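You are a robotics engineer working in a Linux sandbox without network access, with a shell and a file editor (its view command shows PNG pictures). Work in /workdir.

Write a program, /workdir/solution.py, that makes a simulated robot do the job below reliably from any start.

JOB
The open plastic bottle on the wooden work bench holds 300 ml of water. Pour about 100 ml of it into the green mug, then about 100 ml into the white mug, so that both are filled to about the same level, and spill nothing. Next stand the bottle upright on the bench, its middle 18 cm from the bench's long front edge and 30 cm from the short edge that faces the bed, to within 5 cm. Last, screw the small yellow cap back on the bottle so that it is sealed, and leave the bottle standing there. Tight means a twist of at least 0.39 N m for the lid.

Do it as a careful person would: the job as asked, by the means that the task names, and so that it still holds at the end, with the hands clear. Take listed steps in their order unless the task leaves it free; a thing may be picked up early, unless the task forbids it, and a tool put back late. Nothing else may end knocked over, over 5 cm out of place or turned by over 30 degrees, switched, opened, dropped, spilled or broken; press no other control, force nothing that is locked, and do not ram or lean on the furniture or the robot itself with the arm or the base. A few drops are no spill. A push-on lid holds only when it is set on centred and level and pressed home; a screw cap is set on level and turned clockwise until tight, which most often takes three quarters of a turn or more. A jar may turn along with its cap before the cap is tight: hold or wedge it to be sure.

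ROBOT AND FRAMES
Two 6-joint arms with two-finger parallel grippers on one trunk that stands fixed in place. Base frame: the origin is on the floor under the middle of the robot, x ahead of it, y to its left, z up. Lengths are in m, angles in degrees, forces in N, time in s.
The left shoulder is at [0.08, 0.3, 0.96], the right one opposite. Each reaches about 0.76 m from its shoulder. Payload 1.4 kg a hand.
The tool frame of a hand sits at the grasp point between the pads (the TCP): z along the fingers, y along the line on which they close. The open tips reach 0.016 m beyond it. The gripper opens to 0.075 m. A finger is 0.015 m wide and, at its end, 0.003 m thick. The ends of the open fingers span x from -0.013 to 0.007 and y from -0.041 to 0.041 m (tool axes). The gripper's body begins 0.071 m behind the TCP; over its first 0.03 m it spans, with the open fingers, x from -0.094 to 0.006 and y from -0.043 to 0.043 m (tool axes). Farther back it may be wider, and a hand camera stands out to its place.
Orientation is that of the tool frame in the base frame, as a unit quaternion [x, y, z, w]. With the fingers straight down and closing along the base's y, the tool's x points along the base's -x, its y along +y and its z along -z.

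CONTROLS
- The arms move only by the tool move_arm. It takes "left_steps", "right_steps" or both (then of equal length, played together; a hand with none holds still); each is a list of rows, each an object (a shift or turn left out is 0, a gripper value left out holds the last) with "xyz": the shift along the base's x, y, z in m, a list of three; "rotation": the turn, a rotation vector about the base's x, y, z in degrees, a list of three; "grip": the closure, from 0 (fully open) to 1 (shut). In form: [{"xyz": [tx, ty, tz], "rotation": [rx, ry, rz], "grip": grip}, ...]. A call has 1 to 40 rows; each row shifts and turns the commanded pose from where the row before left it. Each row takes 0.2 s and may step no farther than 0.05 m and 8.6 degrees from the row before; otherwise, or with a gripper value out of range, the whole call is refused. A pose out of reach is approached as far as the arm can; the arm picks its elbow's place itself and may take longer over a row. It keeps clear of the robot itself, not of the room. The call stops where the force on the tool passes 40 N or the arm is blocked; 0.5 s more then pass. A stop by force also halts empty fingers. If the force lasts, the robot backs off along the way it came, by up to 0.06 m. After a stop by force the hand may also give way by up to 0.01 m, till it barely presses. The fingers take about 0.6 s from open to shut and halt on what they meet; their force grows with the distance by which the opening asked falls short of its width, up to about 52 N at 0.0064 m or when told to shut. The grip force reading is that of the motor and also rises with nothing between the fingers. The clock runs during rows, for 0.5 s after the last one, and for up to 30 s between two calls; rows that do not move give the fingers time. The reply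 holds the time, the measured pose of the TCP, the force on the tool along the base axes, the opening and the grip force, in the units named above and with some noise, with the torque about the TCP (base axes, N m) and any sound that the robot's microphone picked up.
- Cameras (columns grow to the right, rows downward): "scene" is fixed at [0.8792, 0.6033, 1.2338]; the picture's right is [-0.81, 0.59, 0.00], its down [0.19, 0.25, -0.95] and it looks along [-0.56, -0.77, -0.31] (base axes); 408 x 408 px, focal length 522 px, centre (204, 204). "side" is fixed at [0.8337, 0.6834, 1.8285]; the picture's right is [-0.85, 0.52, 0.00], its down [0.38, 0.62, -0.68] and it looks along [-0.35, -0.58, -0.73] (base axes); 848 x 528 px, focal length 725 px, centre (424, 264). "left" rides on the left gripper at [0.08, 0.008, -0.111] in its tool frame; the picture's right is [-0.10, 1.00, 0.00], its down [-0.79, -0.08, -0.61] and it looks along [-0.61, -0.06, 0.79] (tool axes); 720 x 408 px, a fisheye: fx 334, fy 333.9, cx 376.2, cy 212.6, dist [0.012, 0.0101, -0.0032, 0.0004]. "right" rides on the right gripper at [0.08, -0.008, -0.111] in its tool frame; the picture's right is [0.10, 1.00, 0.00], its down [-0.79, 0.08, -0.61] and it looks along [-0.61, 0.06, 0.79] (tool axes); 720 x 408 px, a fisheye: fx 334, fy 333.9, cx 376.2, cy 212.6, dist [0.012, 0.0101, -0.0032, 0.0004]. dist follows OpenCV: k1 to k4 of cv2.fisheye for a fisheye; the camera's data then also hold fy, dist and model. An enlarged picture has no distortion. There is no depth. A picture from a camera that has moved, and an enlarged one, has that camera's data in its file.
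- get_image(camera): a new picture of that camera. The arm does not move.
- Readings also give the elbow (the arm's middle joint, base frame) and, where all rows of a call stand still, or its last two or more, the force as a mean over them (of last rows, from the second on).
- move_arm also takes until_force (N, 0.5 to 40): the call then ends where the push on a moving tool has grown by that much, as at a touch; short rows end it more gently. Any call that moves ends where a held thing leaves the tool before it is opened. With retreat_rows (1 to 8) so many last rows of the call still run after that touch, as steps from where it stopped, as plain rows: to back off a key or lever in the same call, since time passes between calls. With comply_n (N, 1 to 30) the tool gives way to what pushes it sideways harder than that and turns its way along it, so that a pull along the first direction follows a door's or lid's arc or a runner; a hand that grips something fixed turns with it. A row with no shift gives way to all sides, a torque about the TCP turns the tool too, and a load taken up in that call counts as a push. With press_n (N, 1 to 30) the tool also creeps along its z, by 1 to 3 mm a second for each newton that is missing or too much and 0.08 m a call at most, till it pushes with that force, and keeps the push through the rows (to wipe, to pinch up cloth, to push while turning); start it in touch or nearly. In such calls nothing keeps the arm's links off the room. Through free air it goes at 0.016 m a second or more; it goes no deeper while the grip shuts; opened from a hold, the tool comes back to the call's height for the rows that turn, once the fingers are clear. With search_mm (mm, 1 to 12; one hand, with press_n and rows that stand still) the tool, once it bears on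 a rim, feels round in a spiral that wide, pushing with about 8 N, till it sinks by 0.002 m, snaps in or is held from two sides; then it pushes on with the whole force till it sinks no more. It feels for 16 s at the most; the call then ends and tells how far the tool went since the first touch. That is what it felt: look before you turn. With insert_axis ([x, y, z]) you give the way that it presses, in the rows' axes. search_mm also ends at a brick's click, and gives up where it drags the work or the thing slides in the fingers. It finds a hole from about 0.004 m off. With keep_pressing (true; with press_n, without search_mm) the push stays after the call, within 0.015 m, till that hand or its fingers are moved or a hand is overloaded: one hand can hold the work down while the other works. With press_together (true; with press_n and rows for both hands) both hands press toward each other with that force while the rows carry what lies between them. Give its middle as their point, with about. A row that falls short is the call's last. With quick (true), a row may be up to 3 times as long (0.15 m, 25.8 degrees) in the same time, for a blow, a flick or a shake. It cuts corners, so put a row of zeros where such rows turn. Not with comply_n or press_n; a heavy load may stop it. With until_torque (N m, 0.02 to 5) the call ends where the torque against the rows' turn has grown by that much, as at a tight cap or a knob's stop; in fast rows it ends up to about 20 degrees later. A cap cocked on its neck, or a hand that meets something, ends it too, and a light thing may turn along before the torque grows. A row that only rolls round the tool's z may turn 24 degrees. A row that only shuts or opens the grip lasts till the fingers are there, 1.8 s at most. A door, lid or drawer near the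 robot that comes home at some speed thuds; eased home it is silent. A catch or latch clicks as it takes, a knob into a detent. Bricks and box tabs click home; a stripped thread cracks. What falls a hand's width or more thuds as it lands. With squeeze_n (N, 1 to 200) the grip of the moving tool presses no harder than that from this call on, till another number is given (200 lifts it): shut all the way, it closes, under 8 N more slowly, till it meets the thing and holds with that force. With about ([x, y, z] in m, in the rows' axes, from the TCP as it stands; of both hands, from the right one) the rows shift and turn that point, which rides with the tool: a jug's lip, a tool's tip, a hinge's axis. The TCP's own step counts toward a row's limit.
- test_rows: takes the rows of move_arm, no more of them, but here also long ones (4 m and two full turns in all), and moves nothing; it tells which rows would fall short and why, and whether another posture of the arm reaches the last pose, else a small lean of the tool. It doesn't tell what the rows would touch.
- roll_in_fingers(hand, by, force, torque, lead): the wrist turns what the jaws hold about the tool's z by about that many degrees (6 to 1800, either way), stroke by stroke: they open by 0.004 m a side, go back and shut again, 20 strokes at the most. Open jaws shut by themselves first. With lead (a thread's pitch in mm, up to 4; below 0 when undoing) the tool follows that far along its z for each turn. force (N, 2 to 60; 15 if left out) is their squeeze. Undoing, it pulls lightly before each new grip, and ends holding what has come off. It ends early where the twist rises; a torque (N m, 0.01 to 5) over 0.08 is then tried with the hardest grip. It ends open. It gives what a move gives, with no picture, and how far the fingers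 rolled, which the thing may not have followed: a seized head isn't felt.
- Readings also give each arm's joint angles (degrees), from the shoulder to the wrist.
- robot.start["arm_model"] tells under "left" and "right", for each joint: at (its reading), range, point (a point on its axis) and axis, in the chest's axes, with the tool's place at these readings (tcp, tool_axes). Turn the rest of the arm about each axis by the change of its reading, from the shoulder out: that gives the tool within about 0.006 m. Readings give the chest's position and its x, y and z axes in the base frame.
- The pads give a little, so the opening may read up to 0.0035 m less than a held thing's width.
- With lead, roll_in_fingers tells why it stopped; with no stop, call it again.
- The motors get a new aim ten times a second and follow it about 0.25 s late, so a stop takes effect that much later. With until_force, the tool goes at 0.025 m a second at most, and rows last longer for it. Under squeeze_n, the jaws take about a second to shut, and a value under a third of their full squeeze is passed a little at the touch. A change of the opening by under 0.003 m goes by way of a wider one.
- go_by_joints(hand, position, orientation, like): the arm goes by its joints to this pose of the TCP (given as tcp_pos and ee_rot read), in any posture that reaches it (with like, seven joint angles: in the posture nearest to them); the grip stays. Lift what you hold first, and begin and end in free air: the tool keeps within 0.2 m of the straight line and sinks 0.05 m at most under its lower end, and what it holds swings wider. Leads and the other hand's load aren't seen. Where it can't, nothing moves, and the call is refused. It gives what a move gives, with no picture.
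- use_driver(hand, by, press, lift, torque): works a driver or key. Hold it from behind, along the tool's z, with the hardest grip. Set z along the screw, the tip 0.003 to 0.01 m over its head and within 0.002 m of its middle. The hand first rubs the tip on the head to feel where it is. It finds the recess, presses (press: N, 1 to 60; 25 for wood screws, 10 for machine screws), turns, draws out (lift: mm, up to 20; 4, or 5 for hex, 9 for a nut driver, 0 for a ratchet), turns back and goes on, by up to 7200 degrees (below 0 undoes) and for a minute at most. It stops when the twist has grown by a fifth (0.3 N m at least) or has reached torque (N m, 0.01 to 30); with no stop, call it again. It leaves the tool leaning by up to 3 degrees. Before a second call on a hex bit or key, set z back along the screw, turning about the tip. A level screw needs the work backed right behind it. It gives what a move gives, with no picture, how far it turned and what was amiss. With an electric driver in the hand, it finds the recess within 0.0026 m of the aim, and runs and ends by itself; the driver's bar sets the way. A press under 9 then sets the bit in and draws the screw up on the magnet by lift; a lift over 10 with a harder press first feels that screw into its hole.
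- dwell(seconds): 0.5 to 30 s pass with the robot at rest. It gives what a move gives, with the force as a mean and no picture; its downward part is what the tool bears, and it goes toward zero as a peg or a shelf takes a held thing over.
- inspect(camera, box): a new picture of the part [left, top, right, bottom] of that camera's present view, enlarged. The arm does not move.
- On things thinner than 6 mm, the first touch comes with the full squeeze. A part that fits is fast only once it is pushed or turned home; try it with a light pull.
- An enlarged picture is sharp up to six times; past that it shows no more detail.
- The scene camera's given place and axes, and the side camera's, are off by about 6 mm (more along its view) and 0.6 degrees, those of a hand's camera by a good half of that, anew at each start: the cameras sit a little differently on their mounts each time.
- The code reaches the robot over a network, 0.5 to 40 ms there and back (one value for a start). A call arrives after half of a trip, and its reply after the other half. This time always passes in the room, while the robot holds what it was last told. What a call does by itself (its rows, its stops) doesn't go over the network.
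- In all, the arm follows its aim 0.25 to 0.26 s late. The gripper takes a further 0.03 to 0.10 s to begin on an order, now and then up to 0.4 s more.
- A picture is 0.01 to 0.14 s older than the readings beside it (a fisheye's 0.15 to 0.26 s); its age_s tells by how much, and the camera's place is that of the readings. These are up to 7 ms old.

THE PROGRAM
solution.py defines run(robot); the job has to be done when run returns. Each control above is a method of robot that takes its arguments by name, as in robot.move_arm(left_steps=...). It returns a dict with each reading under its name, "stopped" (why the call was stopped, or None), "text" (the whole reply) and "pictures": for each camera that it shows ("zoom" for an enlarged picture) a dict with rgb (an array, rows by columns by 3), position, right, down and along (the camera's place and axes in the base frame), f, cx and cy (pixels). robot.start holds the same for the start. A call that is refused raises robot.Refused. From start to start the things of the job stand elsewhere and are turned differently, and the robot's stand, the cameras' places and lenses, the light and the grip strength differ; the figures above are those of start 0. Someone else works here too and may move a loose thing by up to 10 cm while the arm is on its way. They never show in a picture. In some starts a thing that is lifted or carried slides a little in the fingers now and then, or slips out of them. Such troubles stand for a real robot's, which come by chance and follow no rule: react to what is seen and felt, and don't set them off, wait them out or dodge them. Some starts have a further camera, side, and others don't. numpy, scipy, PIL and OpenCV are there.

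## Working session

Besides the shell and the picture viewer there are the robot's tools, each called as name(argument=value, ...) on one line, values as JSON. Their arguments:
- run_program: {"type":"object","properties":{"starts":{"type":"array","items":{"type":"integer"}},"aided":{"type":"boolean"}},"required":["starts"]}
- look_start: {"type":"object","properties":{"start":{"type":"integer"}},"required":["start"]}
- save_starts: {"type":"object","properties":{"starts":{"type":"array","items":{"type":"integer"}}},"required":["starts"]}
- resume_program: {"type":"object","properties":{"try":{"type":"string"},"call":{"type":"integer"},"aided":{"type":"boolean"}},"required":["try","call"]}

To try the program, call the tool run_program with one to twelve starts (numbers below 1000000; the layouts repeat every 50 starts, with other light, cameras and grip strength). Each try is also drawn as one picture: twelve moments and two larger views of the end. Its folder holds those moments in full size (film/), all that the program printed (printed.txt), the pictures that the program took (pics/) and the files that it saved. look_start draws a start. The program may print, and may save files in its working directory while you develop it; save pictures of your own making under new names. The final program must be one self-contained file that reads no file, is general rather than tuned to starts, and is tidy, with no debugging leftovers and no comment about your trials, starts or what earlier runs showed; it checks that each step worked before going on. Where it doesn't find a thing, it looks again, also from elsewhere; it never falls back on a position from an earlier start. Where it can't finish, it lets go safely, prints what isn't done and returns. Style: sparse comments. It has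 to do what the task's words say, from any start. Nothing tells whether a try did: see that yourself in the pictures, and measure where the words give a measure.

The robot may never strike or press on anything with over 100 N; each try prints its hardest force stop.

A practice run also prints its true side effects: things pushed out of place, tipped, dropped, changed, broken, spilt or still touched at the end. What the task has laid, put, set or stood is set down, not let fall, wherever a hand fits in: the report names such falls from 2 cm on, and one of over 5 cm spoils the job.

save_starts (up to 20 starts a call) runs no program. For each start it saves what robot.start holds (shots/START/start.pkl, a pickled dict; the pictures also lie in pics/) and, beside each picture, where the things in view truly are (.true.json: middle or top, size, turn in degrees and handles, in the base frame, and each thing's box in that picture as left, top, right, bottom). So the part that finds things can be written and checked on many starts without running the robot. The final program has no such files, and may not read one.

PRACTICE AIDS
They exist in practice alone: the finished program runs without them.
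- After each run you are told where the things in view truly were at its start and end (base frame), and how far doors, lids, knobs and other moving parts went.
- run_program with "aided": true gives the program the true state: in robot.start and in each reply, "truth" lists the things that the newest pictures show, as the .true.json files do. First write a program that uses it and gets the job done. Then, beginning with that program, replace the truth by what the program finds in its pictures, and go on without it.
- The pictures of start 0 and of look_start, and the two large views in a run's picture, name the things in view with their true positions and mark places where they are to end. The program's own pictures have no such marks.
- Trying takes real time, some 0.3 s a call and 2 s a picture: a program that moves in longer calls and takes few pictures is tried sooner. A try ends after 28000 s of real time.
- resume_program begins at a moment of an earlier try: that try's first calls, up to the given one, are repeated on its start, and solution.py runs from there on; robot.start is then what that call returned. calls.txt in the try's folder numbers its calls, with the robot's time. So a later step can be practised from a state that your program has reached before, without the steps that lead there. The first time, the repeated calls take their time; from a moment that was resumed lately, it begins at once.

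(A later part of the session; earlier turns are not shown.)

run_program(starts=[21,30,38,2,11,16,29,45], aided=true)

```text
start 21: the program ran to its end; ended at 357 s after 250 calls; force stops 0; side effects: none; picture: runs/022_start21/film.png
truly, at the start (base frame, m): water bottle middle [0.514, 0.063, 0.866], turned -169.0 degrees; mug middle [0.539, 0.281, 0.807], turned 39.0 degrees; mug middle [0.474, -0.23, 0.807], turned 116.0 degrees; front of the bench top [0.51, 0.45, 0.76], turned -90.0 degrees; purple sleep mask middle [0.751, 0.28, 0.763], its own corners [[0.719, 0.355, 0.763], [0.691, 0.224, 0.763], [0.778, 0.208, 0.763], [0.805, 0.335, 0.763]], 91% lying open; lid middle [0.74, 0.08, 0.766], turned -90.0 degrees; purple sleep mask middle [0.746, 0.55, 0.763], its own corners [[0.69, 0.61, 0.763], [0.709, 0.478, 0.763], [0.796, 0.491, 0.763], [0.778, 0.62, 0.763]], 91% lying open
truly, at the end (base frame, m): water bottle middle [0.561, 0.007, 0.866], turned -168.0 degrees; mug middle [0.539, 0.281, 0.807], turned 39.0 degrees; mug middle [0.474, -0.23, 0.807], turned 116.0 degrees; front of the bench top [0.51, 0.45, 0.76], turned -90.0 degrees; lid middle [0.561, 0.007, 0.97], turned -2.0 degrees
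truly, parts that move: right bench drawer slides from 0 (shut) to 390 (open) mm: 0 at the start, 0 to 0 on the way, 0 at the end; upper mask drawer slides from 0 (shut) to 170 (open) mm: 0 at the start, 0 to 0 on the way, 0 at the end; lower mask drawer slides from 0 (shut) to 170 (open) mm: 0 at the start, 0 to 0 on the way, 0 at the end
The cap is tight, at a twist of about 0.65 N m.
The bottle stands 0.4 cm from its place.

start 30: the program ran to its end; ended at 267 s after 219 calls; force stops 0; side effects: none; picture: runs/022_start30/film.png
truly, at the start (base frame, m): water bottle middle [0.542, -0.155, 0.866], turned -15.0 degrees; mug middle [0.531, 0.071, 0.807], turned -144.0 degrees; mug middle [0.418, -0.219, 0.807], turned -103.0 degrees; front of the bench top [0.46, 0.4, 0.76], turned -90.0 degrees; purple sleep mask middle [0.701, 0.23, 0.763], its own corners [[0.669, 0.305, 0.763], [0.641, 0.174, 0.763], [0.728, 0.158, 0.763], [0.755, 0.285, 0.763]], 91% lying open; purple sleep mask middle [0.696, 0.5, 0.763], its own corners [[0.64, 0.56, 0.763], [0.659, 0.428, 0.763], [0.746, 0.441, 0.763], [0.728, 0.57, 0.763]], 91% lying open; lid middle [0.69, 0.03, 0.766], turned -90.0 degrees
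truly, at the end (base frame, m): water bottle middle [0.515, -0.041, 0.866], turned 51.0 degrees; mug middle [0.531, 0.071, 0.807], turned -144.0 degrees; mug middle [0.418, -0.219, 0.807], turned -103.0 degrees; front of the bench top [0.46, 0.4, 0.76], turned -90.0 degrees; lid middle [0.515, -0.041, 0.97], turned -2.0 degrees
truly, parts that move: right bench drawer slides from 0 (shut) to 390 (open) mm: 0 at the start, 0 to 0 on the way, 0 at the end; upper mask drawer slides from 0 (shut) to 170 (open) mm: 0 at the start, 0 to 0 on the way, 0 at the end; lower mask drawer slides from 0 (shut) to 170 (open) mm: 0 at the start, 0 to 0 on the way, 0 at the end
The cap is tight, at a twist of about 0.63 N m.
The bottle stands 1.0 cm from its place.

start 38: the program ran to its end; ended at 288 s after 223 calls; force stops 0; side effects: none; picture: runs/022_start38/film.png
truly, at the start (base frame, m): water bottle middle [0.475, 0.105, 0.866], turned -60.0 degrees; mug middle [0.501, 0.242, 0.807], turned 25.0 degrees; mug middle [0.447, -0.128, 0.807], turned 113.0 degrees; front of the bench top [0.41, 0.45, 0.76], turned -90.0 degrees; purple sleep mask middle [0.651, 0.28, 0.763], its own corners [[0.619, 0.355, 0.763], [0.591, 0.224, 0.763], [0.678, 0.208, 0.763], [0.705, 0.335, 0.763]], 91% lying open; right bench drawer middle [0.528, 0.229, 0.646], slid to 0.0 (shut 0.0, open 0.39); lid middle [0.64, 0.08, 0.766], turned -90.0 degrees; purple sleep mask middle [0.646, 0.55, 0.763], its own corners [[0.59, 0.61, 0.763], [0.609, 0.478, 0.763], [0.696, 0.491, 0.763], [0.678, 0.62, 0.763]], 91% lying open; blue sleep mask middle [0.798, 0.217, 0.768], its own corners [[0.847, 0.219, 0.763], [0.847, 0.219, 0.768], [0.762, 0.24, 0.768], [0.762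, 0.241, 0.763]], 46% lying open
truly, at the end (base frame, m): water bottle middle [0.467, 0.003, 0.866], turned -60.0 degrees; mug middle [0.501, 0.242, 0.807], turned 25.0 degrees; mug middle [0.447, -0.128, 0.807], turned 113.0 degrees; front of the bench top [0.41, 0.45, 0.76], turned -90.0 degrees; lid middle [0.467, 0.003, 0.97], turned -6.0 degrees
truly, parts that move: right bench drawer slides from 0 (shut) to 390 (open) mm: 0 at the start, 0 to 0 on the way, 0 at the end; upper mask drawer slides from 0 (shut) to 170 (open) mm: 0 at the start, 0 to 0 on the way, 0 at the end; lower mask drawer slides from 0 (shut) to 170 (open) mm: 0 at the start, 0 to 0 on the way, 0 at the end
The cap is tight, at a twist of about 0.68 N m.
The bottle stands 0.6 cm from its place.

start 2: the program ran to its end; ended at 388 s after 317 calls; force stops 0; side effects: none; picture: runs/022_start2/film.png
truly, at the start (base frame, m): water bottle middle [0.489, 0.07, 0.866], turned -116.0 degrees; mug middle [0.438, 0.198, 0.807], turned 93.0 degrees; mug middle [0.427, -0.051, 0.807], turned -172.0 degrees; front of the bench top [0.36, 0.5, 0.76], turned -90.0 degrees; purple sleep mask middle [0.601, 0.33, 0.763], its own corners [[0.569, 0.405, 0.763], [0.541, 0.274, 0.763], [0.628, 0.258, 0.763], [0.655, 0.385, 0.763]], 91% lying open; lid middle [0.59, 0.13, 0.766], turned -90.0 degrees; blue sleep mask middle [0.748, 0.267, 0.768], its own corners [[0.797, 0.269, 0.763], [0.797, 0.269, 0.768], [0.712, 0.29, 0.768], [0.712, 0.291, 0.763]], 46% lying open; purple sleep mask middle [0.596, 0.6, 0.763], its own corners [[0.54, 0.66, 0.763], [0.559, 0.528, 0.763], [0.646, 0.541, 0.763], [0.628, 0.67, 0.763]], 91% lying open
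truly, at the end (base frame, m): water bottle middle [0.418, 0.05, 0.866], turned -135.0 degrees; mug middle [0.438, 0.198, 0.807], turned 93.0 degrees; mug middle [0.427, -0.051, 0.807], turned -172.0 degrees; front of the bench top [0.36, 0.5, 0.76], turned -90.0 degrees; lid middle [0.418, 0.05, 0.97], turned 7.0 degrees
truly, parts that move: lower mask drawer slides from 0 (shut) to 170 (open) mm: 0 at the start, 0 to 0 on the way, 0 at the end; upper mask drawer slides from 0 (shut) to 170 (open) mm: 0 at the start, 0 to 0 on the way, 0 at the end
Trouble: the bottle does not show where it was.
Trouble: the bottle does not show where it was.
Trouble: the bottle does not show where it was.
Trouble: the bottle does not show where it was.
Trouble: the bottle does not show where it was.
Trouble: the bottle does not show where it was.
The cap is tight, at a twist of about 0.65 N m.
The bottle stands 0.8 cm from its place.

start 11: the program ran to its end; ended at 448 s after 379 calls; force stops 0; side effects: none; picture: runs/022_start11/film.png
truly, at the start (base frame, m): water bottle middle [0.445, -0.005, 0.866], turned -58.0 degrees; mug middle [0.392, 0.168, 0.807], turned -54.0 degrees; mug middle [0.395, -0.25, 0.807], turned -124.0 degrees; front of the bench top [0.41, 0.35, 0.76], turned -90.0 degrees; purple sleep mask middle [0.651, 0.18, 0.763], its own corners [[0.619, 0.255, 0.763], [0.591, 0.124, 0.763], [0.678, 0.108, 0.763], [0.705, 0.235, 0.763]], 91% lying open; purple sleep mask middle [0.646, 0.45, 0.763], its own corners [[0.59, 0.51, 0.763], [0.609, 0.378, 0.763], [0.696, 0.391, 0.763], [0.678, 0.52, 0.763]], 91% lying open; right bench drawer middle [0.528, 0.129, 0.646], slid to 0.0 (shut 0.0, open 0.39); lid middle [0.64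, -0.02, 0.766], turned -90.0 degrees
truly, at the end (base frame, m): water bottle middle [0.461, -0.099, 0.866], turned -63.0 degrees; mug middle [0.392, 0.168, 0.807], turned -54.0 degrees; mug middle [0.395, -0.25, 0.807], turned -124.0 degrees; front of the bench top [0.41, 0.35, 0.76], turned -90.0 degrees; lid middle [0.461, -0.099, 0.97], turned -14.0 degrees
truly, parts that move: right bench drawer slides from 0 (shut) to 390 (open) mm: 0 at the start, 0 to 0 on the way, 0 at the end; upper mask drawer slides from 0 (shut) to 170 (open) mm: 0 at the start, 0 to 0 on the way, 0 at the end; lower mask drawer slides from 0 (shut) to 170 (open) mm: 0 at the start, 0 to 0 on the way, 0 at the end
Trouble: the cap does not show where it was.
Trouble: the cap does not show where it was.
Trouble: the cap does not show where it was.
The cap is tight, at a twist of about 0.65 N m.
The bottle stands 0.1 cm from its place.

start 16: the program ran to its end; ended at 272 s after 201 calls; force stops 0; side effects: none; picture: runs/022_start16/film.png
truly, at the start (base frame, m): water bottle middle [0.462, 0.057, 0.866], turned -55.0 degrees; mug middle [0.483, 0.246, 0.807], turned 80.0 degrees; mug middle [0.448, -0.198, 0.807], turned -118.0 degrees; front of the bench top [0.36, 0.4, 0.76], turned -90.0 degrees; purple sleep mask middle [0.601, 0.23, 0.763], its own corners [[0.569, 0.305, 0.763], [0.541, 0.174, 0.763], [0.628, 0.158, 0.763], [0.655, 0.285, 0.763]], 91% lying open; purple sleep mask middle [0.596, 0.5, 0.763], its own corners [[0.54, 0.56, 0.763], [0.559, 0.428, 0.763], [0.646, 0.441, 0.763], [0.628, 0.57, 0.763]], 91% lying open; lid middle [0.59, 0.03, 0.766], turned -90.0 degrees; blue sleep mask middle [0.748, 0.167, 0.768], its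 own corners [[0.797, 0.169, 0.763], [0.797, 0.169, 0.768], [0.712, 0.19, 0.768], [0.712, 0.191, 0.763]], 46% lying open; lint roller middle [0.75, 0.59, 0.786], turned -86.0 degrees
truly, at the end (base frame, m): water bottle middle [0.418, -0.053, 0.866], turned -80.0 degrees; mug middle [0.483, 0.246, 0.807], turned 80.0 degrees; mug middle [0.448, -0.198, 0.807], turned -118.0 degrees; front of the bench top [0.36, 0.4, 0.76], turned -90.0 degrees; lid middle [0.418, -0.053, 0.97], turned -12.0 degrees; purple sleep mask middle [0.601, 0.23, 0.763], its own corners [[0.569, 0.305, 0.763], [0.541, 0.174, 0.763], [0.628, 0.158, 0.763], [0.655, 0.285, 0.763]], 91% lying open
truly, parts that move: upper mask drawer slides from 0 (shut) to 170 (open) mm: 0 at the start, 0 to 0 on the way, 0 at the end; lower mask drawer slides from 0 (shut) to 170 (open) mm: 0 at the start, 0 to 0 on the way, 0 at the end
The cap is tight, at a twist of about 0.74 N m.
The bottle stands 1.2 cm from its place.

start 29: the program ran to its end; ended at 391 s after 307 calls; force stops 0; side effects: none; picture: runs/022_start29/film.png
truly, at the start (base frame, m): water bottle middle [0.556, -0.117, 0.866], turned 19.0 degrees; mug middle [0.519, 0.096, 0.807], turned -9.0 degrees; mug middle [0.551, -0.273, 0.807], turned -36.0 degrees; front of the bench top [0.46, 0.4, 0.76], turned -90.0 degrees; purple sleep mask middle [0.701, 0.23, 0.763], its own corners [[0.669, 0.305, 0.763], [0.641, 0.174, 0.763], [0.728, 0.158, 0.763], [0.755, 0.285, 0.763]], 91% lying open; purple sleep mask middle [0.696, 0.5, 0.763], its own corners [[0.64, 0.56, 0.763], [0.659, 0.428, 0.763], [0.746, 0.441, 0.763], [0.728, 0.57, 0.763]], 91% lying open; lid middle [0.69, 0.03, 0.766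], turned -90.0 degrees
truly, at the end (base frame, m): water bottle middle [0.51, -0.046, 0.866], turned 31.0 degrees; mug middle [0.519, 0.096, 0.807], turned -9.0 degrees; mug middle [0.551, -0.273, 0.807], turned -36.0 degrees; front of the bench top [0.46, 0.4, 0.76], turned -90.0 degrees; lid middle [0.51, -0.046, 0.97], turned 5.0 degrees
truly, parts that move: right bench drawer slides from 0 (shut) to 390 (open) mm: 0 at the start, 0 to 0 on the way, 0 at the end; upper mask drawer slides from 0 (shut) to 170 (open) mm: 0 at the start, 0 to 0 on the way, 0 at the end; lower mask drawer slides from 0 (shut) to 170 (open) mm: 0 at the start, 0 to 0 on the way, 0 at the end
Trouble: the cap does not show where it was.
Trouble: the cap does not show where it was.
The cap is tight, at a twist of about 0.63 N m.
The bottle stands 0.2 cm from its place.

start 45: the program ran to its end; ended at 267 s after 205 calls; force stops 0; side effects: water bottle broken; picture: runs/022_start45/film.png
truly, at the start (base frame, m): water bottle middle [0.446, -0.12, 0.866], turned 167.0 degrees; mug middle [0.467, 0.086, 0.807], turned 103.0 degrees; mug middle [0.365, -0.253, 0.807], turned -90.0 degrees; front of the bench top [0.36, 0.4, 0.76], turned -90.0 degrees; purple sleep mask middle [0.601, 0.23, 0.763], its own corners [[0.569, 0.305, 0.763], [0.541, 0.174, 0.763], [0.628, 0.158, 0.763], [0.655, 0.285, 0.763]], 91% lying open; purple sleep mask middle [0.596, 0.5, 0.763], its own corners [[0.54, 0.56, 0.763], [0.559, 0.428, 0.763], [0.646, 0.441, 0.763], [0.628, 0.57, 0.763]], 91% lying open; lid middle [0.59, 0.03, 0.766], turned -90.0 degrees; blue sleep mask middle [0.748, 0.167, 0.768], its own corners [[0.797, 0.169, 0.763], [0.797, 0.169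, 0.768], [0.712, 0.19, 0.768], [0.712, 0.191, 0.763]], 46% lying open; lint roller middle [0.75, 0.59, 0.786], turned -86.0 degrees
truly, at the end (base frame, m): water bottle middle [0.415, -0.051, 0.866], turned 161.0 degrees; mug middle [0.467, 0.086, 0.807], turned 103.0 degrees; mug middle [0.365, -0.253, 0.807], turned -90.0 degrees; front of the bench top [0.36, 0.4, 0.76], turned -90.0 degrees; lid middle [0.415, -0.051, 0.97], turned -3.0 degrees
truly, parts that move: upper mask drawer slides from 0 (shut) to 170 (open) mm: 0 at the start, 0 to 0 on the way, 0 at the end; lower mask drawer slides from 0 (shut) to 170 (open) mm: 0 at the start, 0 to 0 on the way, 0 at the end
The cap is tight, at a twist of about 0.64 N m.
The bottle stands 0.5 cm from its place.
```

```bash
cd /workdir; ls; ls runs | tail -20; wc -l src/*
```

```text
__pycache__
build.sh
ck.sh
dev.py
lay.py
mont.py
pics
runs
shots
solution.py
src
start0
tmp
012_start0
013_start0
014_start0
015_start0
016_start0
017_start0
017_start10
018_start0
019_start0
020_start0
021_start0
021_start34
022_start11
022_start16
022_start2
022_start21
022_start29
022_start30
022_start38
022_start45
  100 src/arm.py
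   54 src/devlog.py
  333 src/find.py
  134 src/kin.py
  175 src/pic.py
  276 src/plan.py
   80 src/see.py
  603 src/task.py
  269 src/ways.py
 2024 total
```

```bash
cd /workdir; cat src/task.py
```

```text
# Joint angles from which each hand camera looks over the bench and at the room's straight edges.
SURVEY = {
    "left": [[-12, -26, 7, 82, 24, 24], [-75, -30, 6, 77, 48, 73], [-63, -72, 55, 38, 44, 110],
             [-24, -3, 17, 36, 36, 111], [29, 25, -42, 79, -31, 111], [40, -32, 21, 64, -21, 82],
             [40, -57, 48, 49, -59, -103], [-19, -10, 8, 69, -35, -18]],
    "right": [[59, -17, 9, 79, -34, 5], [51, -18, 22, 43, -57, -97], [97, -51, 30, 80, -71, -73],
              [-5, -57, 35, 60, -4, -75], [-16, 29, -42, 74, 18, -98], [-40, -1, 3, 63, 33, -102],
              [-12, -31, 21, 80, 41, -33], [-6, 4, 2, 81, 48, 37]]}
PORTION = 100.0
MUG_FLOOR, ML_PER_METRE = 0.0065, 3700.0
# The full bottle begins to run at about this many degrees of tilt, and gives so many ml for each further one.
FIRST_DROP, ML_PER_DEGREE = 82.3, 21.0
SCREWING_DIP = math.radians(42)
CAP_OPENING = 0.05
TIGHT = 0.62


class Job:
    """What the robot knows and holds, how it keeps that up to date, and how it handles the bottle."""

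    def __init__(self, robot):
        self.body = Body(robot)
        self.scene, self.planner = self.body.scene, Planner(self.body)
        self.arms = list(self.body.arms.values())
        self.survey_pictures = []
        self.poured = dict.fromkeys(MUGS, 0.0)
        self.carrier = self.hold = self.first_hold = self.label = None
        self.closing = Closing(self)

    @property
    def free_arms(self):
        return [arm for arm in self.arms if arm not in (self.carrier, self.closing.holder, self.closing.capper)]

    def survey(self):
        """Look round, calibrate the arms and find the bench and the things; a repeat adds other views."""
        body, scene, pictures = self.body, self.scene, self.survey_pictures
        if not pictures:
            body.follow({arm: body.trace(arm, straight(arm.tool, raised(arm.tool, 0.1))) + [HOME] for arm in self.arms})
        share = 0.8 ** (len(pictures) // 18)
        for postures in [*zip(*[np.radians(SURVEY[arm.side]) for arm in self.arms]), (HOME, HOME)]:
            body.follow({arm: [HOME + share * (q - HOME)] for arm, q in zip(self.arms, postures)})
            pictures += [body.picture(arm) for arm in self.arms]
        scene.edges, scene.place = None, {}
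        scene.learn_wood(pictures)
        scene.find_yaw(pictures)
        scene.calibrate(pictures, np.geomspace(0.06, 0.003, 12))
        scene.find_edges(pictures)
        if scene.edges is None:
            raise Trouble("the bench's edges do not show")
        for name in THINGS:
            xy, score = scene.search(name, pictures)
            say(name, xy, score)  #DEV
            if score < 0.35:
                raise Trouble(f"the {name} does not show")
            scene.place[name] = xy
        scene.calibrate(pictures, np.array([12, 12, 8, 8, 5, 5, 2, 2, 2]) / 1000)
        for name in MUGS:
            scene.find_handle(name, pictures)
        say("survey", *scene.place.values(), scene.goal)  #DEV
        pictures.clear()

    def review(self, pictures, tolerance, anywhere=False):
        """Bring the things' places up to date; return the names of those seen and of those that have moved."""
        seen, moved_things = [], []
        for name, known in list(self.scene.place.items()):
            xy = self.scene.locate(name, pictures, anywhere)
            if xy is not None:
                seen.append(name)
                if np.linalg.norm(xy - known) > tolerance:
                    self.scene.place[name] = xy
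                    self.scene.handle.pop(name, None)
                    moved_things.append(name)
        say("  review", len(self.body.robot.log), len(pictures), *[self.scene.scores[n] if n in self.scene.place else "-" for n in THINGS])  #DEV
        return seen, moved_things

    def look_again(self, *needed):
        """Look at the bench from more and more places, until the needed things show."""
        body, scene = self.body, self.scene
        pictures, doubtful = [], []
        for attempt in range(5):
            for arm in self.free_arms:
                body.go(arm, self.planner.fresh_view(arm, scene.place[doubtful[0]], pictures) if doubtful else HOME)
                pictures.append(body.picture(arm))
            seen, moved_things = self.review(pictures, 0.009, attempt > 1)
            doubtful = [name for name in needed if name not in seen] + moved_things
            doubtful += [name for name in MUGS if name not in scene.handle and not attempt]
            if not doubtful:
                break
        for arm in self.free_arms:
            body.go_home(arm)
        for name in seen:
            if name in needed or name in set(MUGS) - set(scene.handle):
                scene.place[name] = scene.measure(name, scene.place[name], pictures)[0]
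                if name in MUGS:
                    scene.find_handle(name, pictures)
        for name in set(needed) - set(seen):
            raise Missing(name)

    def watch(self):
        """Make sure that what is held is still in the hand and that nothing has been moved."""
        if self.carrier:
            self.check_hold()
        self.closing.check_cap_held()
        if self.free_arms:
            for name in self.review([self.body.picture(arm) for arm in self.free_arms], 0.018)[1]:
                raise Missing(name)

    def travel(self, arm, path, speed=1.0):
        """Follow a path, near the things in short legs with a look after each."""
        if path is None:
            raise Trouble(f"the {arm.side} arm has no clear way")
        while len(path) > 1:
            centres, radii = arm_balls(arm, path[0])
            gap = min((gap - radii).min() for gap in self.body.gaps_to_things(centres).values())
            covered = [np.linalg.norm(arm.tool_at(q)[:3, 3] - arm.tool_at(path[0])[:3, 3]) for q in path]
            end = next((k for k, length in enumerate(covered[:-2]) if length > max(0.055, gap - 0.05)), len(path) - 1)
            self.body.move(arm, path[1:end + 1], speed)
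            path = path[end:]
            self.watch()

    def grip_bottle(self, arm, grip, squeeze):
        body, bottle = self.body, standing(self.scene.place["bottle"])
        body.set_grip(arm, 0.075)
        self.travel(arm, body.route(arm, arm.joints_for(backed_off(grip, 0.085, 0.02))))
        for distance, within in ((0.045, 0.004), (0.0, 0.002)):
            seen = sight("label", bottle, body.close_up(arm, apply(bottle, 0.085 * UP), 0.055), 0.7)
            if seen is None:
                raise Missing("bottle")
            grip = standing(seen[:2, 3]) @ inverse(bottle) @ grip
            bottle, self.scene.place["bottle"] = standing(seen[:2, 3]), seen[:2, 3]
            body.line(arm, backed_off(grip, distance), 0.3, within)
        body.set_grip(arm, 0, squeeze_n=squeeze)
        say("grip", arm.side, arm.opening, arm.squeeze, truth(body, "water bottle"))  #DEV
        if not 0.048 < arm.opening < 0.068:
            raise Missing("bottle")

    def let_go(self, arm):
        """Open a hand at the bottle and take it away."""
        body = self.body
        body.relax(arm)
        body.set_grip(arm, 0.075)
        start = arm.tool
        for steps in ([(0.045, 0), (0.085, 0.02)], [(0.03, 0.05), (0.07, 0.08)], [(0, 0.15)], [(0.04, 0.15)]):
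            path = body.trace(arm, straight(start, *[backed_off(start, *step) for step in steps]))
            if path and body.is_clear(arm, path, 0.004, ["bottle"]):
                body.move(arm, path, 0.4)
                return

    def take_bottle(self, arm):
        """Get the bottle into this hand, by way of the bench if the other one has it or alone reaches it."""
        other = self.body.other(arm)
        if self.carrier is arm:
            return
        if not self.carrier and not self.planner.bottle_grips(arm, self.scene.place["bottle"], CARRYING):
            self.pick_up_bottle(other)
        if self.carrier:
            near = ((other.tool @ self.hold)[:2, 3] + 2 * self.scene.goal) / 3
            self.stand_bottle(self.planner.resting_place(near, [(each, self.hold_for(each)) for each in self.arms]))
        self.pick_up_bottle(arm)

    def hold_for(self, arm):
        return squared_up(self.hold) if arm is self.carrier else CARRYING[0]

    def pick_up_bottle(self, arm):
        body, place = self.body, self.scene.place
        self.grip_bottle(arm, first(self.planner.bottle_grips(arm, place["bottle"], CARRYING), "the bottle is out of reach"), 45)
        self.carrier, self.hold = arm, inverse(arm.tool) @ turned(standing(place.pop("bottle")), yaw_of(arm.tool))
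        self.hold[1, 3] -= apply(self.hold, GRIP_HEIGHT * UP)[1]
        self.first_hold = self.hold
        self.label = LabelPrint(self.label_picture(), self.hold)
        self.weigh_in()
        body.line(arm, raised(arm.tool, 0.02), 0.3, 0.008)
        self.check_hold()

    def weigh_in(self):
        self.carrier.held = bottle_balls(self.hold)
        self.carrier.load = (0.32 - sum(self.poured.values()) / 1000, apply(self.hold, 0.065 * UP))

    def label_picture(self):
        return self.body.close_up(self.carrier, apply(self.carrier.tool @ self.first_hold, 0.075 * UP), 0.058)

    def check_hold(self):
        hold, agreement = self.label.follow(self.label_picture(), self.hold)
        change = inverse(self.first_hold) @ hold
        slide = np.linalg.norm(apply(change, GRIP_HEIGHT * UP) - GRIP_HEIGHT * UP)
        say("  hold", len(self.body.robot.log), agreement, slide, math.degrees(math.acos(min(1, change[2, 2]))), self.carrier.opening, apply(self.carrier.tool @ hold, 0.1065 * UP), np.degrees(np.arccos((self.carrier.tool @ hold)[2, 2])), truth(self.body, "water bottle"))  #DEV
        if agreement > 0.4:
            self.hold = hold
            self.weigh_in()
        if agreement < 0.5 or slide > 0.012 or change[2, 2] < math.cos(0.12) or self.carrier.opening < 0.045:
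            raise Slipped("the bottle has slipped in the fingers")

    def way_down(self, xy):
        grips = self.planner.bottle_grips(self.carrier, xy, [squared_up(self.hold)])
        return self.planner.carry(self.carrier, [raised(grip, 0.02) for grip in grips[:4]])

    def stand_bottle(self, xy):
        self.travel(self.carrier, self.way_down(xy), 0.6)
        self.put_down()

    def rescue_bottle(self):
        """Stand a bottle that is not held as it should be at the nearest free place."""
        arm = self.carrier
        bottle = arm.tool @ self.hold
        if arm.opening < 0.015 or (bottle[2, 3] < BENCH_Z + 0.005 and bottle[2, 2] > math.cos(0.14)):
            self.put_down(upright=False)
            return
        if bottle[2, 3] > BENCH_Z + 0.03 or not self.planner.over_bench(bottle[:2, 3]):
            xy = self.planner.resting_place(bottle[:2, 3], [(arm, squared_up(self.hold))])
            self.body.move(arm, self.way_down(xy), 0.5)
        self.put_down()

    def put_down(self, upright=True):
        """Lower the bottle until the bench bears it, and leave it there."""
        body, arm = self.body, self.carrier
        hold, grip = squared_up(self.hold), arm.tool
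        if upright:
            grip = turned(standing(apply(arm.tool @ hold, GRIP_HEIGHT * UP)), yaw_of(arm.tool)) @ inverse(hold)
            body.line(arm, raised(grip, 0.006), 0.2, 0.003)
        for sink in np.arange(0.001, 0.03, 0.005):
            height = arm.tool[2, 3]
            arm.load = (arm.load[0] * 0.4 * upright, arm.load[1])
            body.move(arm, body.trace(arm, [raised(grip, -sink)]), 0.1)
            say("  down", sink, arm.tool[2, 3] - grip[2, 3], truth(body, "water bottle"))  #DEV
            if arm.opening < 0.015 or arm.tool[2, 3] > max(height - 0.0015, grip[2, 3] - sink + 0.003):
                break
        self.scene.place["bottle"] = (arm.tool @ hold)[:2, 3]
        self.carrier, arm.load, arm.held = None, NO_LOAD, NOTHING
        self.let_go(arm)
        self.look_again("bottle")
        say("stood", self.scene.place["bottle"], truth(body, "water bottle"))  #DEV

    def fill(self, name):
        planner, body = self.planner, self.body
        portion = np.mean([PORTION] + [volume for mug, volume in self.poured.items() if mug != name and volume])
        if self.poured[name] > portion - 8:
            return
        ways = [(merit + 0.08 * (arm is (self.carrier or body.arms["right"])), way) for arm in self.arms
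                for merit, way in planner.pourings(arm, name, self.hold_for(arm))]
        arm = first(best_first(ways), f"there is no way to pour into the {name}")[0]
        self.take_bottle(arm)
        for _, way, view in best_first(planner.pourings(arm, name, self.hold_for(arm))):
            path = planner.carry(arm, [way.bottle(0) @ inverse(self.hold_for(arm))])
            if path:
                say("fill", name, arm.side, np.degrees([way.azimuth, way.spin]))  #DEV
                self.travel(arm, path, 0.6)
                body.go(body.other(arm), view)
                body.robot.checkpoint("pour", (self, name, way, portion))  #DEV
                Pour(self, name, way).run(portion)
                body.go_home(body.other(arm))
                return
        raise Slipped(f"this grip gives no way to pour into the {name}")

    def place_bottle(self):
        """Stand the bottle at its place, unless it is there already."""
        scene = self.scene
        if self.carrier or np.linalg.norm(scene.place["bottle"] - scene.goal) > 0.043:
            xy = self.planner.final_place(scene.goal)
            arms = [(arm is self.carrier, arm) for arm in self.arms if self.planner.bottle_grips(arm, xy, [self.hold_for(arm)])]
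            self.take_bottle(first(best_first(arms), "the bottle's place is out of reach"))
            self.stand_bottle(xy)
        if np.linalg.norm(scene.place["bottle"] - scene.goal) > 0.043:
            raise Trouble("the bottle does not stand at its place")

    def recover(self, trouble):
        """Get the hands into a known state and look at the bench again."""
        if self.carrier and (isinstance(trouble, Slipped) or self.carrier.opening < 0.045):
            self.rescue_bottle()
        self.closing.back_off()
        for arm in self.free_arms:
            if self.body.gaps_to_things(arm.tool[None, :3, 3]).get("bottle", 1) < 0.03:
                self.let_go(arm)
            self.body.set_grip(arm, 0.075)
        if self.free_arms:
            self.look_again(*[trouble.name] if isinstance(trouble, Missing) else [])

    def persist(self, step, *arguments):
        """Do a step; after a trouble, recover and begin it anew."""
        trouble = None
        for _ in range(3 if step == self.survey else 9):
            try:
                if trouble and step != self.survey:
                    self.recover(trouble)
                return step(*arguments)
            except Trouble as error:
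                print(f"Trouble: {error}.")
                say("TROUBLE", len(self.body.robot.log), self.body.reply["time"], error)  #DEV
                trouble = error
        raise trouble
< truncated lines 292-309 >
...me, way
        self.arm, self.watcher = job.carrier, job.body.other(job.carrier)
        self.mug = standing(job.scene.place[name])
        self.tilt, self.drift = 0.0, np.zeros(3)

    def tip(self, tilt, speed):
        """Tip the bottle to this many degrees, and learn how far its mouth then is from where it should be."""
        hold = squared_up(self.job.hold)
        tilts = np.radians(np.linspace(self.tilt, tilt, 2 + int(abs(tilt - self.tilt) / 4))[1:])
        poses = [moved(self.way.bottle(t) @ inverse(hold), self.drift) for t in tilts]
        self.body.move(self.arm, self.body.trace(self.arm, poses), speed)
        self.tilt = tilt
        miss = apply(self.way.bottle(tilts[-1]) - self.arm.tool @ hold, BOTTLE_HEIGHT * UP)
        self.drift = np.clip(self.drift + 0.5 * (miss - miss.clip(-0.001, 0.001)), -0.02, 0.02)
        self.miss = miss  #DEV

    def volume(self):
        """Millilitres that the mug is seen to hold, or None."""
        picture = self.body.close_up(self.watcher, apply(self.mug, 0.065 * UP), 0.072)
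        self.mug = sight(self.name, self.mug, picture, 1.0)
        if self.mug is None or np.linalg.norm(self.mug[:2, 3] - self.way.mug) > 0.012:
            raise Missing(self.name)
        level = water_level(picture, self.mug, bottle_balls(self.arm.tool @ self.job.hold))
        say("  level", len(self.body.robot.log), self.body.reply["time"], self.tilt, math.degrees(math.acos((self.arm.tool @ self.job.hold)[2, 2])), level and (level - MUG_FLOOR) * ML_PER_METRE, picture.steps.max(), getattr(self, "miss", 0), truth(self.body, "water bottle"))  #DEV
        if level is None:
            return None
        self.job.poured[self.name] = (level - MUG_FLOOR) * ML_PER_METRE
        self.job.weigh_in()
        return self.job.poured[self.name]

    def tilt_for(self, volume):
        """About the tilt at which the flow ends with so much in this mug."""
        elsewhere = sum(poured for name, poured in self.job.poured.items() if name != self.name)
        return FIRST_DROP + (elsewhere + volume) / ML_PER_DEGREE

    def trickle(self, portion):
        """Tip on slowly until the water that is under way will make up the portion."""
        job, history = self.job, []
        for count in range(80):
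            if self.volume() is not None:
                history.append((self.body.reply["time"], job.poured[self.name]))
            flow = np.clip(np.polyfit(*zip(*history[-4:]), 1)[0], 0, 15) if len(history) > 2 else 4.0
            missing = portion - job.poured[self.name]
            if missing < 0.6 * flow - 3:
                return
            if self.tilt > self.tilt_for(portion) + (3.5 if len(history) > 2 else 1.5):
                print(f"The water's level does not show well in the {self.name}; going by the bottle's tilt.")
                job.poured[self.name] = portion
                return
            if count % 4 == 3 and missing > 25:
                job.check_hold()
            self.tip(self.tilt + np.clip((missing - 3 * flow) / 110, 0.13, 0.5), 0.3)

    def run(self, portion):
        job = self.job
        try:
            self.volume()
            for tilt in (55, 73):
                self.tip(tilt, 0.5)
                job.check_hold()
                self.volume()
            resume = self.tilt_for(job.poured[self.name]) - 1.0
            for _ in range(3):
                self.tip(resume, 0.12)
                self.trickle(portion)
                resume = self.tilt - 0.3
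                self.tip(self.tilt - 9, 0.8)
                self.body.wait(1.0)
                self.volume()
                if job.poured[self.name] > portion - 8:
                    print(f"The {self.name} holds about {job.poured[self.name]:.0f} ml.")
                    return
            raise Trouble(f"the {self.name} is still short of water")
        finally:
            self.tip(0, 0.5)


class Closing:
    """One hand holds the standing bottle, while the other fetches the cap, seats it and screws it tight."""

    def __init__(self, job):
        self.job, self.body, self.scene, self.planner = job, job.body, job.scene, job.planner
        self.holder = self.capper = None
        self.cap_hold = self.taken_from = self.cap_on = None
        self.tight = False

    def run(self):
        self.job.place_bottle()
        if not self.tight:
            if self.cap_on is not None:
                self.return_to_cap()
            else:
                if self.cap_hold is None:
                    self.fetch_cap()
                self.body.robot.checkpoint("seat", self.job)  #DEV
                self.seat_cap()
            self.screw_cap()
            self.back_off()
        self.job.look_again("bottle")
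        self.job.place_bottle()

    def pull_cap(self):
        """Draw a cap that lies too far off to be gripped nearer."""
        body = self.body
        arm, start, end = first(self.planner.cap_pulls(), "the cap is out of reach")
        body.set_grip(arm, 0, squeeze_n=10)
        self.job.travel(arm, body.route(arm, arm.joints_for(raised(start, 0.04))))
        body.line(arm, raised(start, 0.003), 0.2, 0.002)
        say("pull", len(body.robot.log), truth(body, "lid"))  #DEV
        with body.pressing(arm, 3.5):
            body.move(arm, body.trace(arm, straight(start, end)), 0.1)
        body.line(arm, raised(arm.tool, 0.04), 0.2, 0.01)
        say("pulled", truth(body, "lid"))  #DEV
        body.go_home(arm)
        body.set_grip(arm, 0.075)
        self.job.look_again("cap")

    def hold_bottle(self, arm, grip):
        self.job.grip_bottle(arm, grip, 200)
        self.holder = arm

    def fetch_cap(self):
        body = self.body
        for _ in range(3):
            if not any(self.planner.cap_grips(arm) for arm in self.job.arms):
                self.pull_cap()
        arm, (grip, *_), holding = first(self.planner.capping(self.scene.place["bottle"]), "the cap is out of reach")
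        self.hold_bottle(body.other(arm), holding)
        body.set_grip(arm, 0.055)
        self.job.travel(arm, body.route(arm, arm.joints_for(backed_off(grip, 0.01, 0.05))))
        cap = standing(self.scene.place["cap"])
        for height, within, trust in ((0.012, 0.003, 0.6), (0.0, 0.001, 0.0)):
            cap = sight("cap", cap, body.close_up(arm, apply(cap, 0.006 * UP), 0.034), trust)
            if cap is None:
                raise Missing("cap")
            grip = cap_grip(cap[:3, 3], yaw_of(grip), dip_of(grip))
            body.line(arm, raised(grip, height), 0.2, within)
        body.set_grip(arm, 0, squeeze_n=45)
        self.capper, self.taken_from = arm, grip
        self.cap_hold = inverse(arm.tool) @ turned(cap, yaw_of(grip))
        self.cap_hold[1, 3] = 0
        say("cap", arm.side, arm.opening, self.cap_hold[:3, 3], math.degrees(dip_of(grip)), truth(body, "lid"))  #DEV
        del self.scene.place["cap"]
        arm.held = np.array([[*apply(self.cap_hold, 0.006 * UP), CAP_RADIUS]])
        body.line(arm, backed_off(grip, 0.005, 0.03), 0.3, 0.01)
        self.check_cap_held()

    def check_cap_held(self):
        arm = self.capper
        if self.cap_hold is not None and not 0.026 < arm.opening < 0.035:
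            self.scene.place["cap"] = arm.tool[:2, 3]
            self.capper, self.cap_hold, arm.held = None, None, NOTHING
            raise Missing("cap")

    def lay_cap_down(self):
        body, arm = self.body, self.capper
        if self.cap_hold is not None:
            body.go(arm, arm.joints_for(backed_off(self.taken_from, 0.01, 0.05)))
            body.line(arm, self.taken_from, 0.2, 0.002)
            body.set_grip(arm, 0.055)
            self.scene.place["cap"] = (arm.tool @ self.cap_hold)[:2, 3]
            self.cap_hold, arm.held = None, NOTHING

    def neck_picture(self, bottle):
        return self.body.close_up(self.capper, apply(bottle, 0.209 * UP), 0.034)

    def seat_cap(self):
        """Press the cap lightly on the neck and circle, so that it finds its way over the rim."""
        body, arm, xy = self.body, self.capper, self.scene.place["bottle"]
        yaws = self.planner.stroke(arm, xy, dip_of(inverse(self.cap_hold)), self.holder.joints)
        yaw = first(yaws[len(yaws) // 2:], "there is no room at the bottle's neck")
        bottle = standing(xy)

        def over_neck(ahead, aside, height):
            return turned(bottle, yaw) @ pose(np.eye(3), [ahead, aside, BOTTLE_HEIGHT + height]) @ inverse(self.cap_hold)

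        body.go(arm, arm.joints_for(over_neck(0, 0, 0.035)))
        for ahead in (0.0, 0.003, -0.003, 0.0):
            for height, within in ((0.012, 0.004), (0.003, 0.0012)):
                self.check_cap_held()
                bottle = sight("ring", bottle, self.neck_picture(bottle), 0.8)
                if bottle is None:
                    raise Trouble("the bottle's neck does not show")
                body.line(arm, over_neck(ahead, 0, height), 0.15, within)
            say("hover", (arm.tool @ self.cap_hold)[:3, 3], truth(body, "lid"), truth(body, "water bottle"))  #DEV
            share = np.linspace(0, 1, 40)
            spiral = circle_points(0.01 * np.minimum(share / 0.85, (1 - share) / 0.15), -0.002, 34 * share)
            with body.pressing(arm, 2.5):
                body.move(arm, body.trace(arm, [over_neck(ahead, 0, -0.002)]), 0.1)
                say("press", (arm.tool @ self.cap_hold)[:3, 3], truth(body, "lid"), truth(body, "water bottle"))  #DEV
                body.play(arm, [over_neck(*point) for point in spiral + [ahead, 0, 0]])
                self.check_cap_held()
                picture, cap = self.neck_picture(bottle), arm.tool @ self.cap_hold
            seen = [sight("ring", bottle, picture, 0.0), sight("cap", cap, picture, 0.0)]
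            ring, cap = [expected if T is None else T for T, expected in zip(seen, (bottle, cap))]
            say("seat", ahead, ring[2, 3] + BOTTLE_HEIGHT - cap[2, 3], cap[:3, 3], truth(body, "lid"), truth(body, "water bottle"))  #DEV
            if cap[2, 3] < ring[2, 3] + BOTTLE_HEIGHT - 0.0045:
                self.cap_on, self.cap_hold, arm.held = np.r_[ring[:2, 3], cap[2, 3]], None, NOTHING
                return
            body.line(arm, over_neck(0, 0, 0.02), 0.15, 0.01)
        raise Trouble("the cap does not go onto the neck")

    def return_to_cap(self):
        """Take hold again of a bottle on which the cap sits already."""
        body, xy = self.body, self.scene.place["bottle"]
        ways = [(len(yaws), (arm, grip, yaws[0])) for arm in self.job.arms
                for grip, yaws in self.planner.holding_grips(body.other(arm), xy, SCREWING_DIP)]
        arm, grip, yaw = first(best_first(ways), "there is no room to turn the cap")
        self.hold_bottle(body.other(arm), grip)
        self.capper, self.cap_on[:2] = arm, self.scene.place["bottle"]
        body.go(arm, arm.joints_for(raised(cap_grip(self.cap_on, yaw, SCREWING_DIP), 0.04)))

    def twist(self):
        """The torque on the cap, as the mean of what the two wrists read about the bottle's axis."""
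        about = [arm.torque[2] + np.cross(arm.tool[:3, 3] - self.cap_on, arm.force)[2] for arm in (self.capper, self.holder)]
        self.about = np.array(about)  #DEV
        return (about[0] - about[1]) / 2

    def grip_cap_on_neck(self, yaw):
        body, arm = self.body, self.capper
        body.relax(arm)
        body.set_grip(arm, CAP_OPENING)
        swing = np.linspace([yaw_of(arm.tool), dip_of(arm.tool)], [yaw, SCREWING_DIP], 12)
        body.move(arm, body.trace(arm, [cap_grip(self.cap_on, *angles) for angles in swing]), 0.7)
        picture = self.neck_picture(standing(self.cap_on))
        ring, cap = sight("ring", standing(self.cap_on), picture, 0.4), sight("cap", pose(np.eye(3), self.cap_on), picture, 0.0)
        if ring is not None and cap is not None:
            self.cap_on = np.r_[ring[:2, 3], cap[2, 3]]
            say("  gap", cap[2, 3] - ring[2, 3])  #DEV
        body.settle(arm, cap_grip(self.cap_on, yaw, SCREWING_DIP), 0.0015)
        body.set_grip(arm, 0, squeeze_n=200)
        if not 0.0275 < arm.opening < 0.035:
            if cap is None:
                self.scene.place["cap"], self.cap_on = self.cap_on[:2], None
                raise Missing("cap")
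            raise Trouble("the fingers have missed the cap")

    def screw_cap(self):
        """Turn the cap clockwise stroke by stroke, in smaller steps once it resists."""
        body, arm = self.body, self.capper
        yaws = self.planner.stroke(arm, self.cap_on[:2], SCREWING_DIP, self.holder.joints)
        if len(yaws) < 4:
            raise Trouble("there is no room to turn the cap")
        spare = max(len(yaws) - 15, 0) // 2
        begin, end = yaws[spare], yaws[-1 - spare]
        for stroke in range(math.ceil(math.radians(720) / (begin - end))):
            self.grip_cap_on_neck(begin)
            yaw = begin
            while yaw > end + 0.01:
                yaw = max(yaw - (0.2 if self.twist() < 0.22 and yaw < begin else 0.05), end)
                body.move(arm, body.trace(arm, [cap_grip(self.cap_on - 0.003 * UP, yaw, SCREWING_DIP)]), 0.8)
                say("  turn", stroke, round(math.degrees(begin - yaw)), self.twist(), self.about, arm.opening, truth(body, "lid"), truth(body, "water bottle"))  #DEV
                if self.twist() > TIGHT:
                    print(f"The cap is tight, at a twist of about {self.twist():.2f} N m.")
                    self.tight = True
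                    return
        raise Trouble("the cap does not get tight")

    def back_off(self):
        """Free both hands; a cap that is still held goes back to where it was."""
        with suppress(Missing):
            self.check_cap_held()
        self.lay_cap_down()
        if self.capper:
            arm = self.capper
            self.body.relax(arm)
            self.body.set_grip(arm, CAP_OPENING)
            self.capper = None
            self.body.line(arm, backed_off(arm.tool, 0.01, 0.04), 0.3, 0.01)
            self.body.go_home(arm)
        if self.holder:
            arm, self.holder = self.holder, None
            self.job.let_go(arm)


def run(robot):
    robot = Logged(robot)  #DEV
    job = Job(robot)
    steps = [("find the things", job.survey),
             ("pour into the green mug", job.fill, "green mug"),
             ("pour into the white mug", job.fill, "white mug"),
             ("stand the bottle at its place", job.place_bottle),
             ("screw the cap on", job.closing.run)]
    steps = [s for k, s in enumerate(steps) if k not in SKIP]  #DEV
    try:
        while steps:
            job.persist(*steps[0][1:])
            steps.pop(0)
            robot.checkpoint(f"step{5 - len(SKIP) - len(steps)}", job)  #DEV
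        print(f"The bottle stands {100 * np.linalg.norm(job.scene.place['bottle'] - job.scene.goal):.1f} cm from its place.")
    except Trouble as error:
        print(f"Giving up: {error}. Not done: {', '.join(step[0] for step in steps)}.")
        job.give_up()
    finally:  #DEV
        robot.save()  #DEV
```

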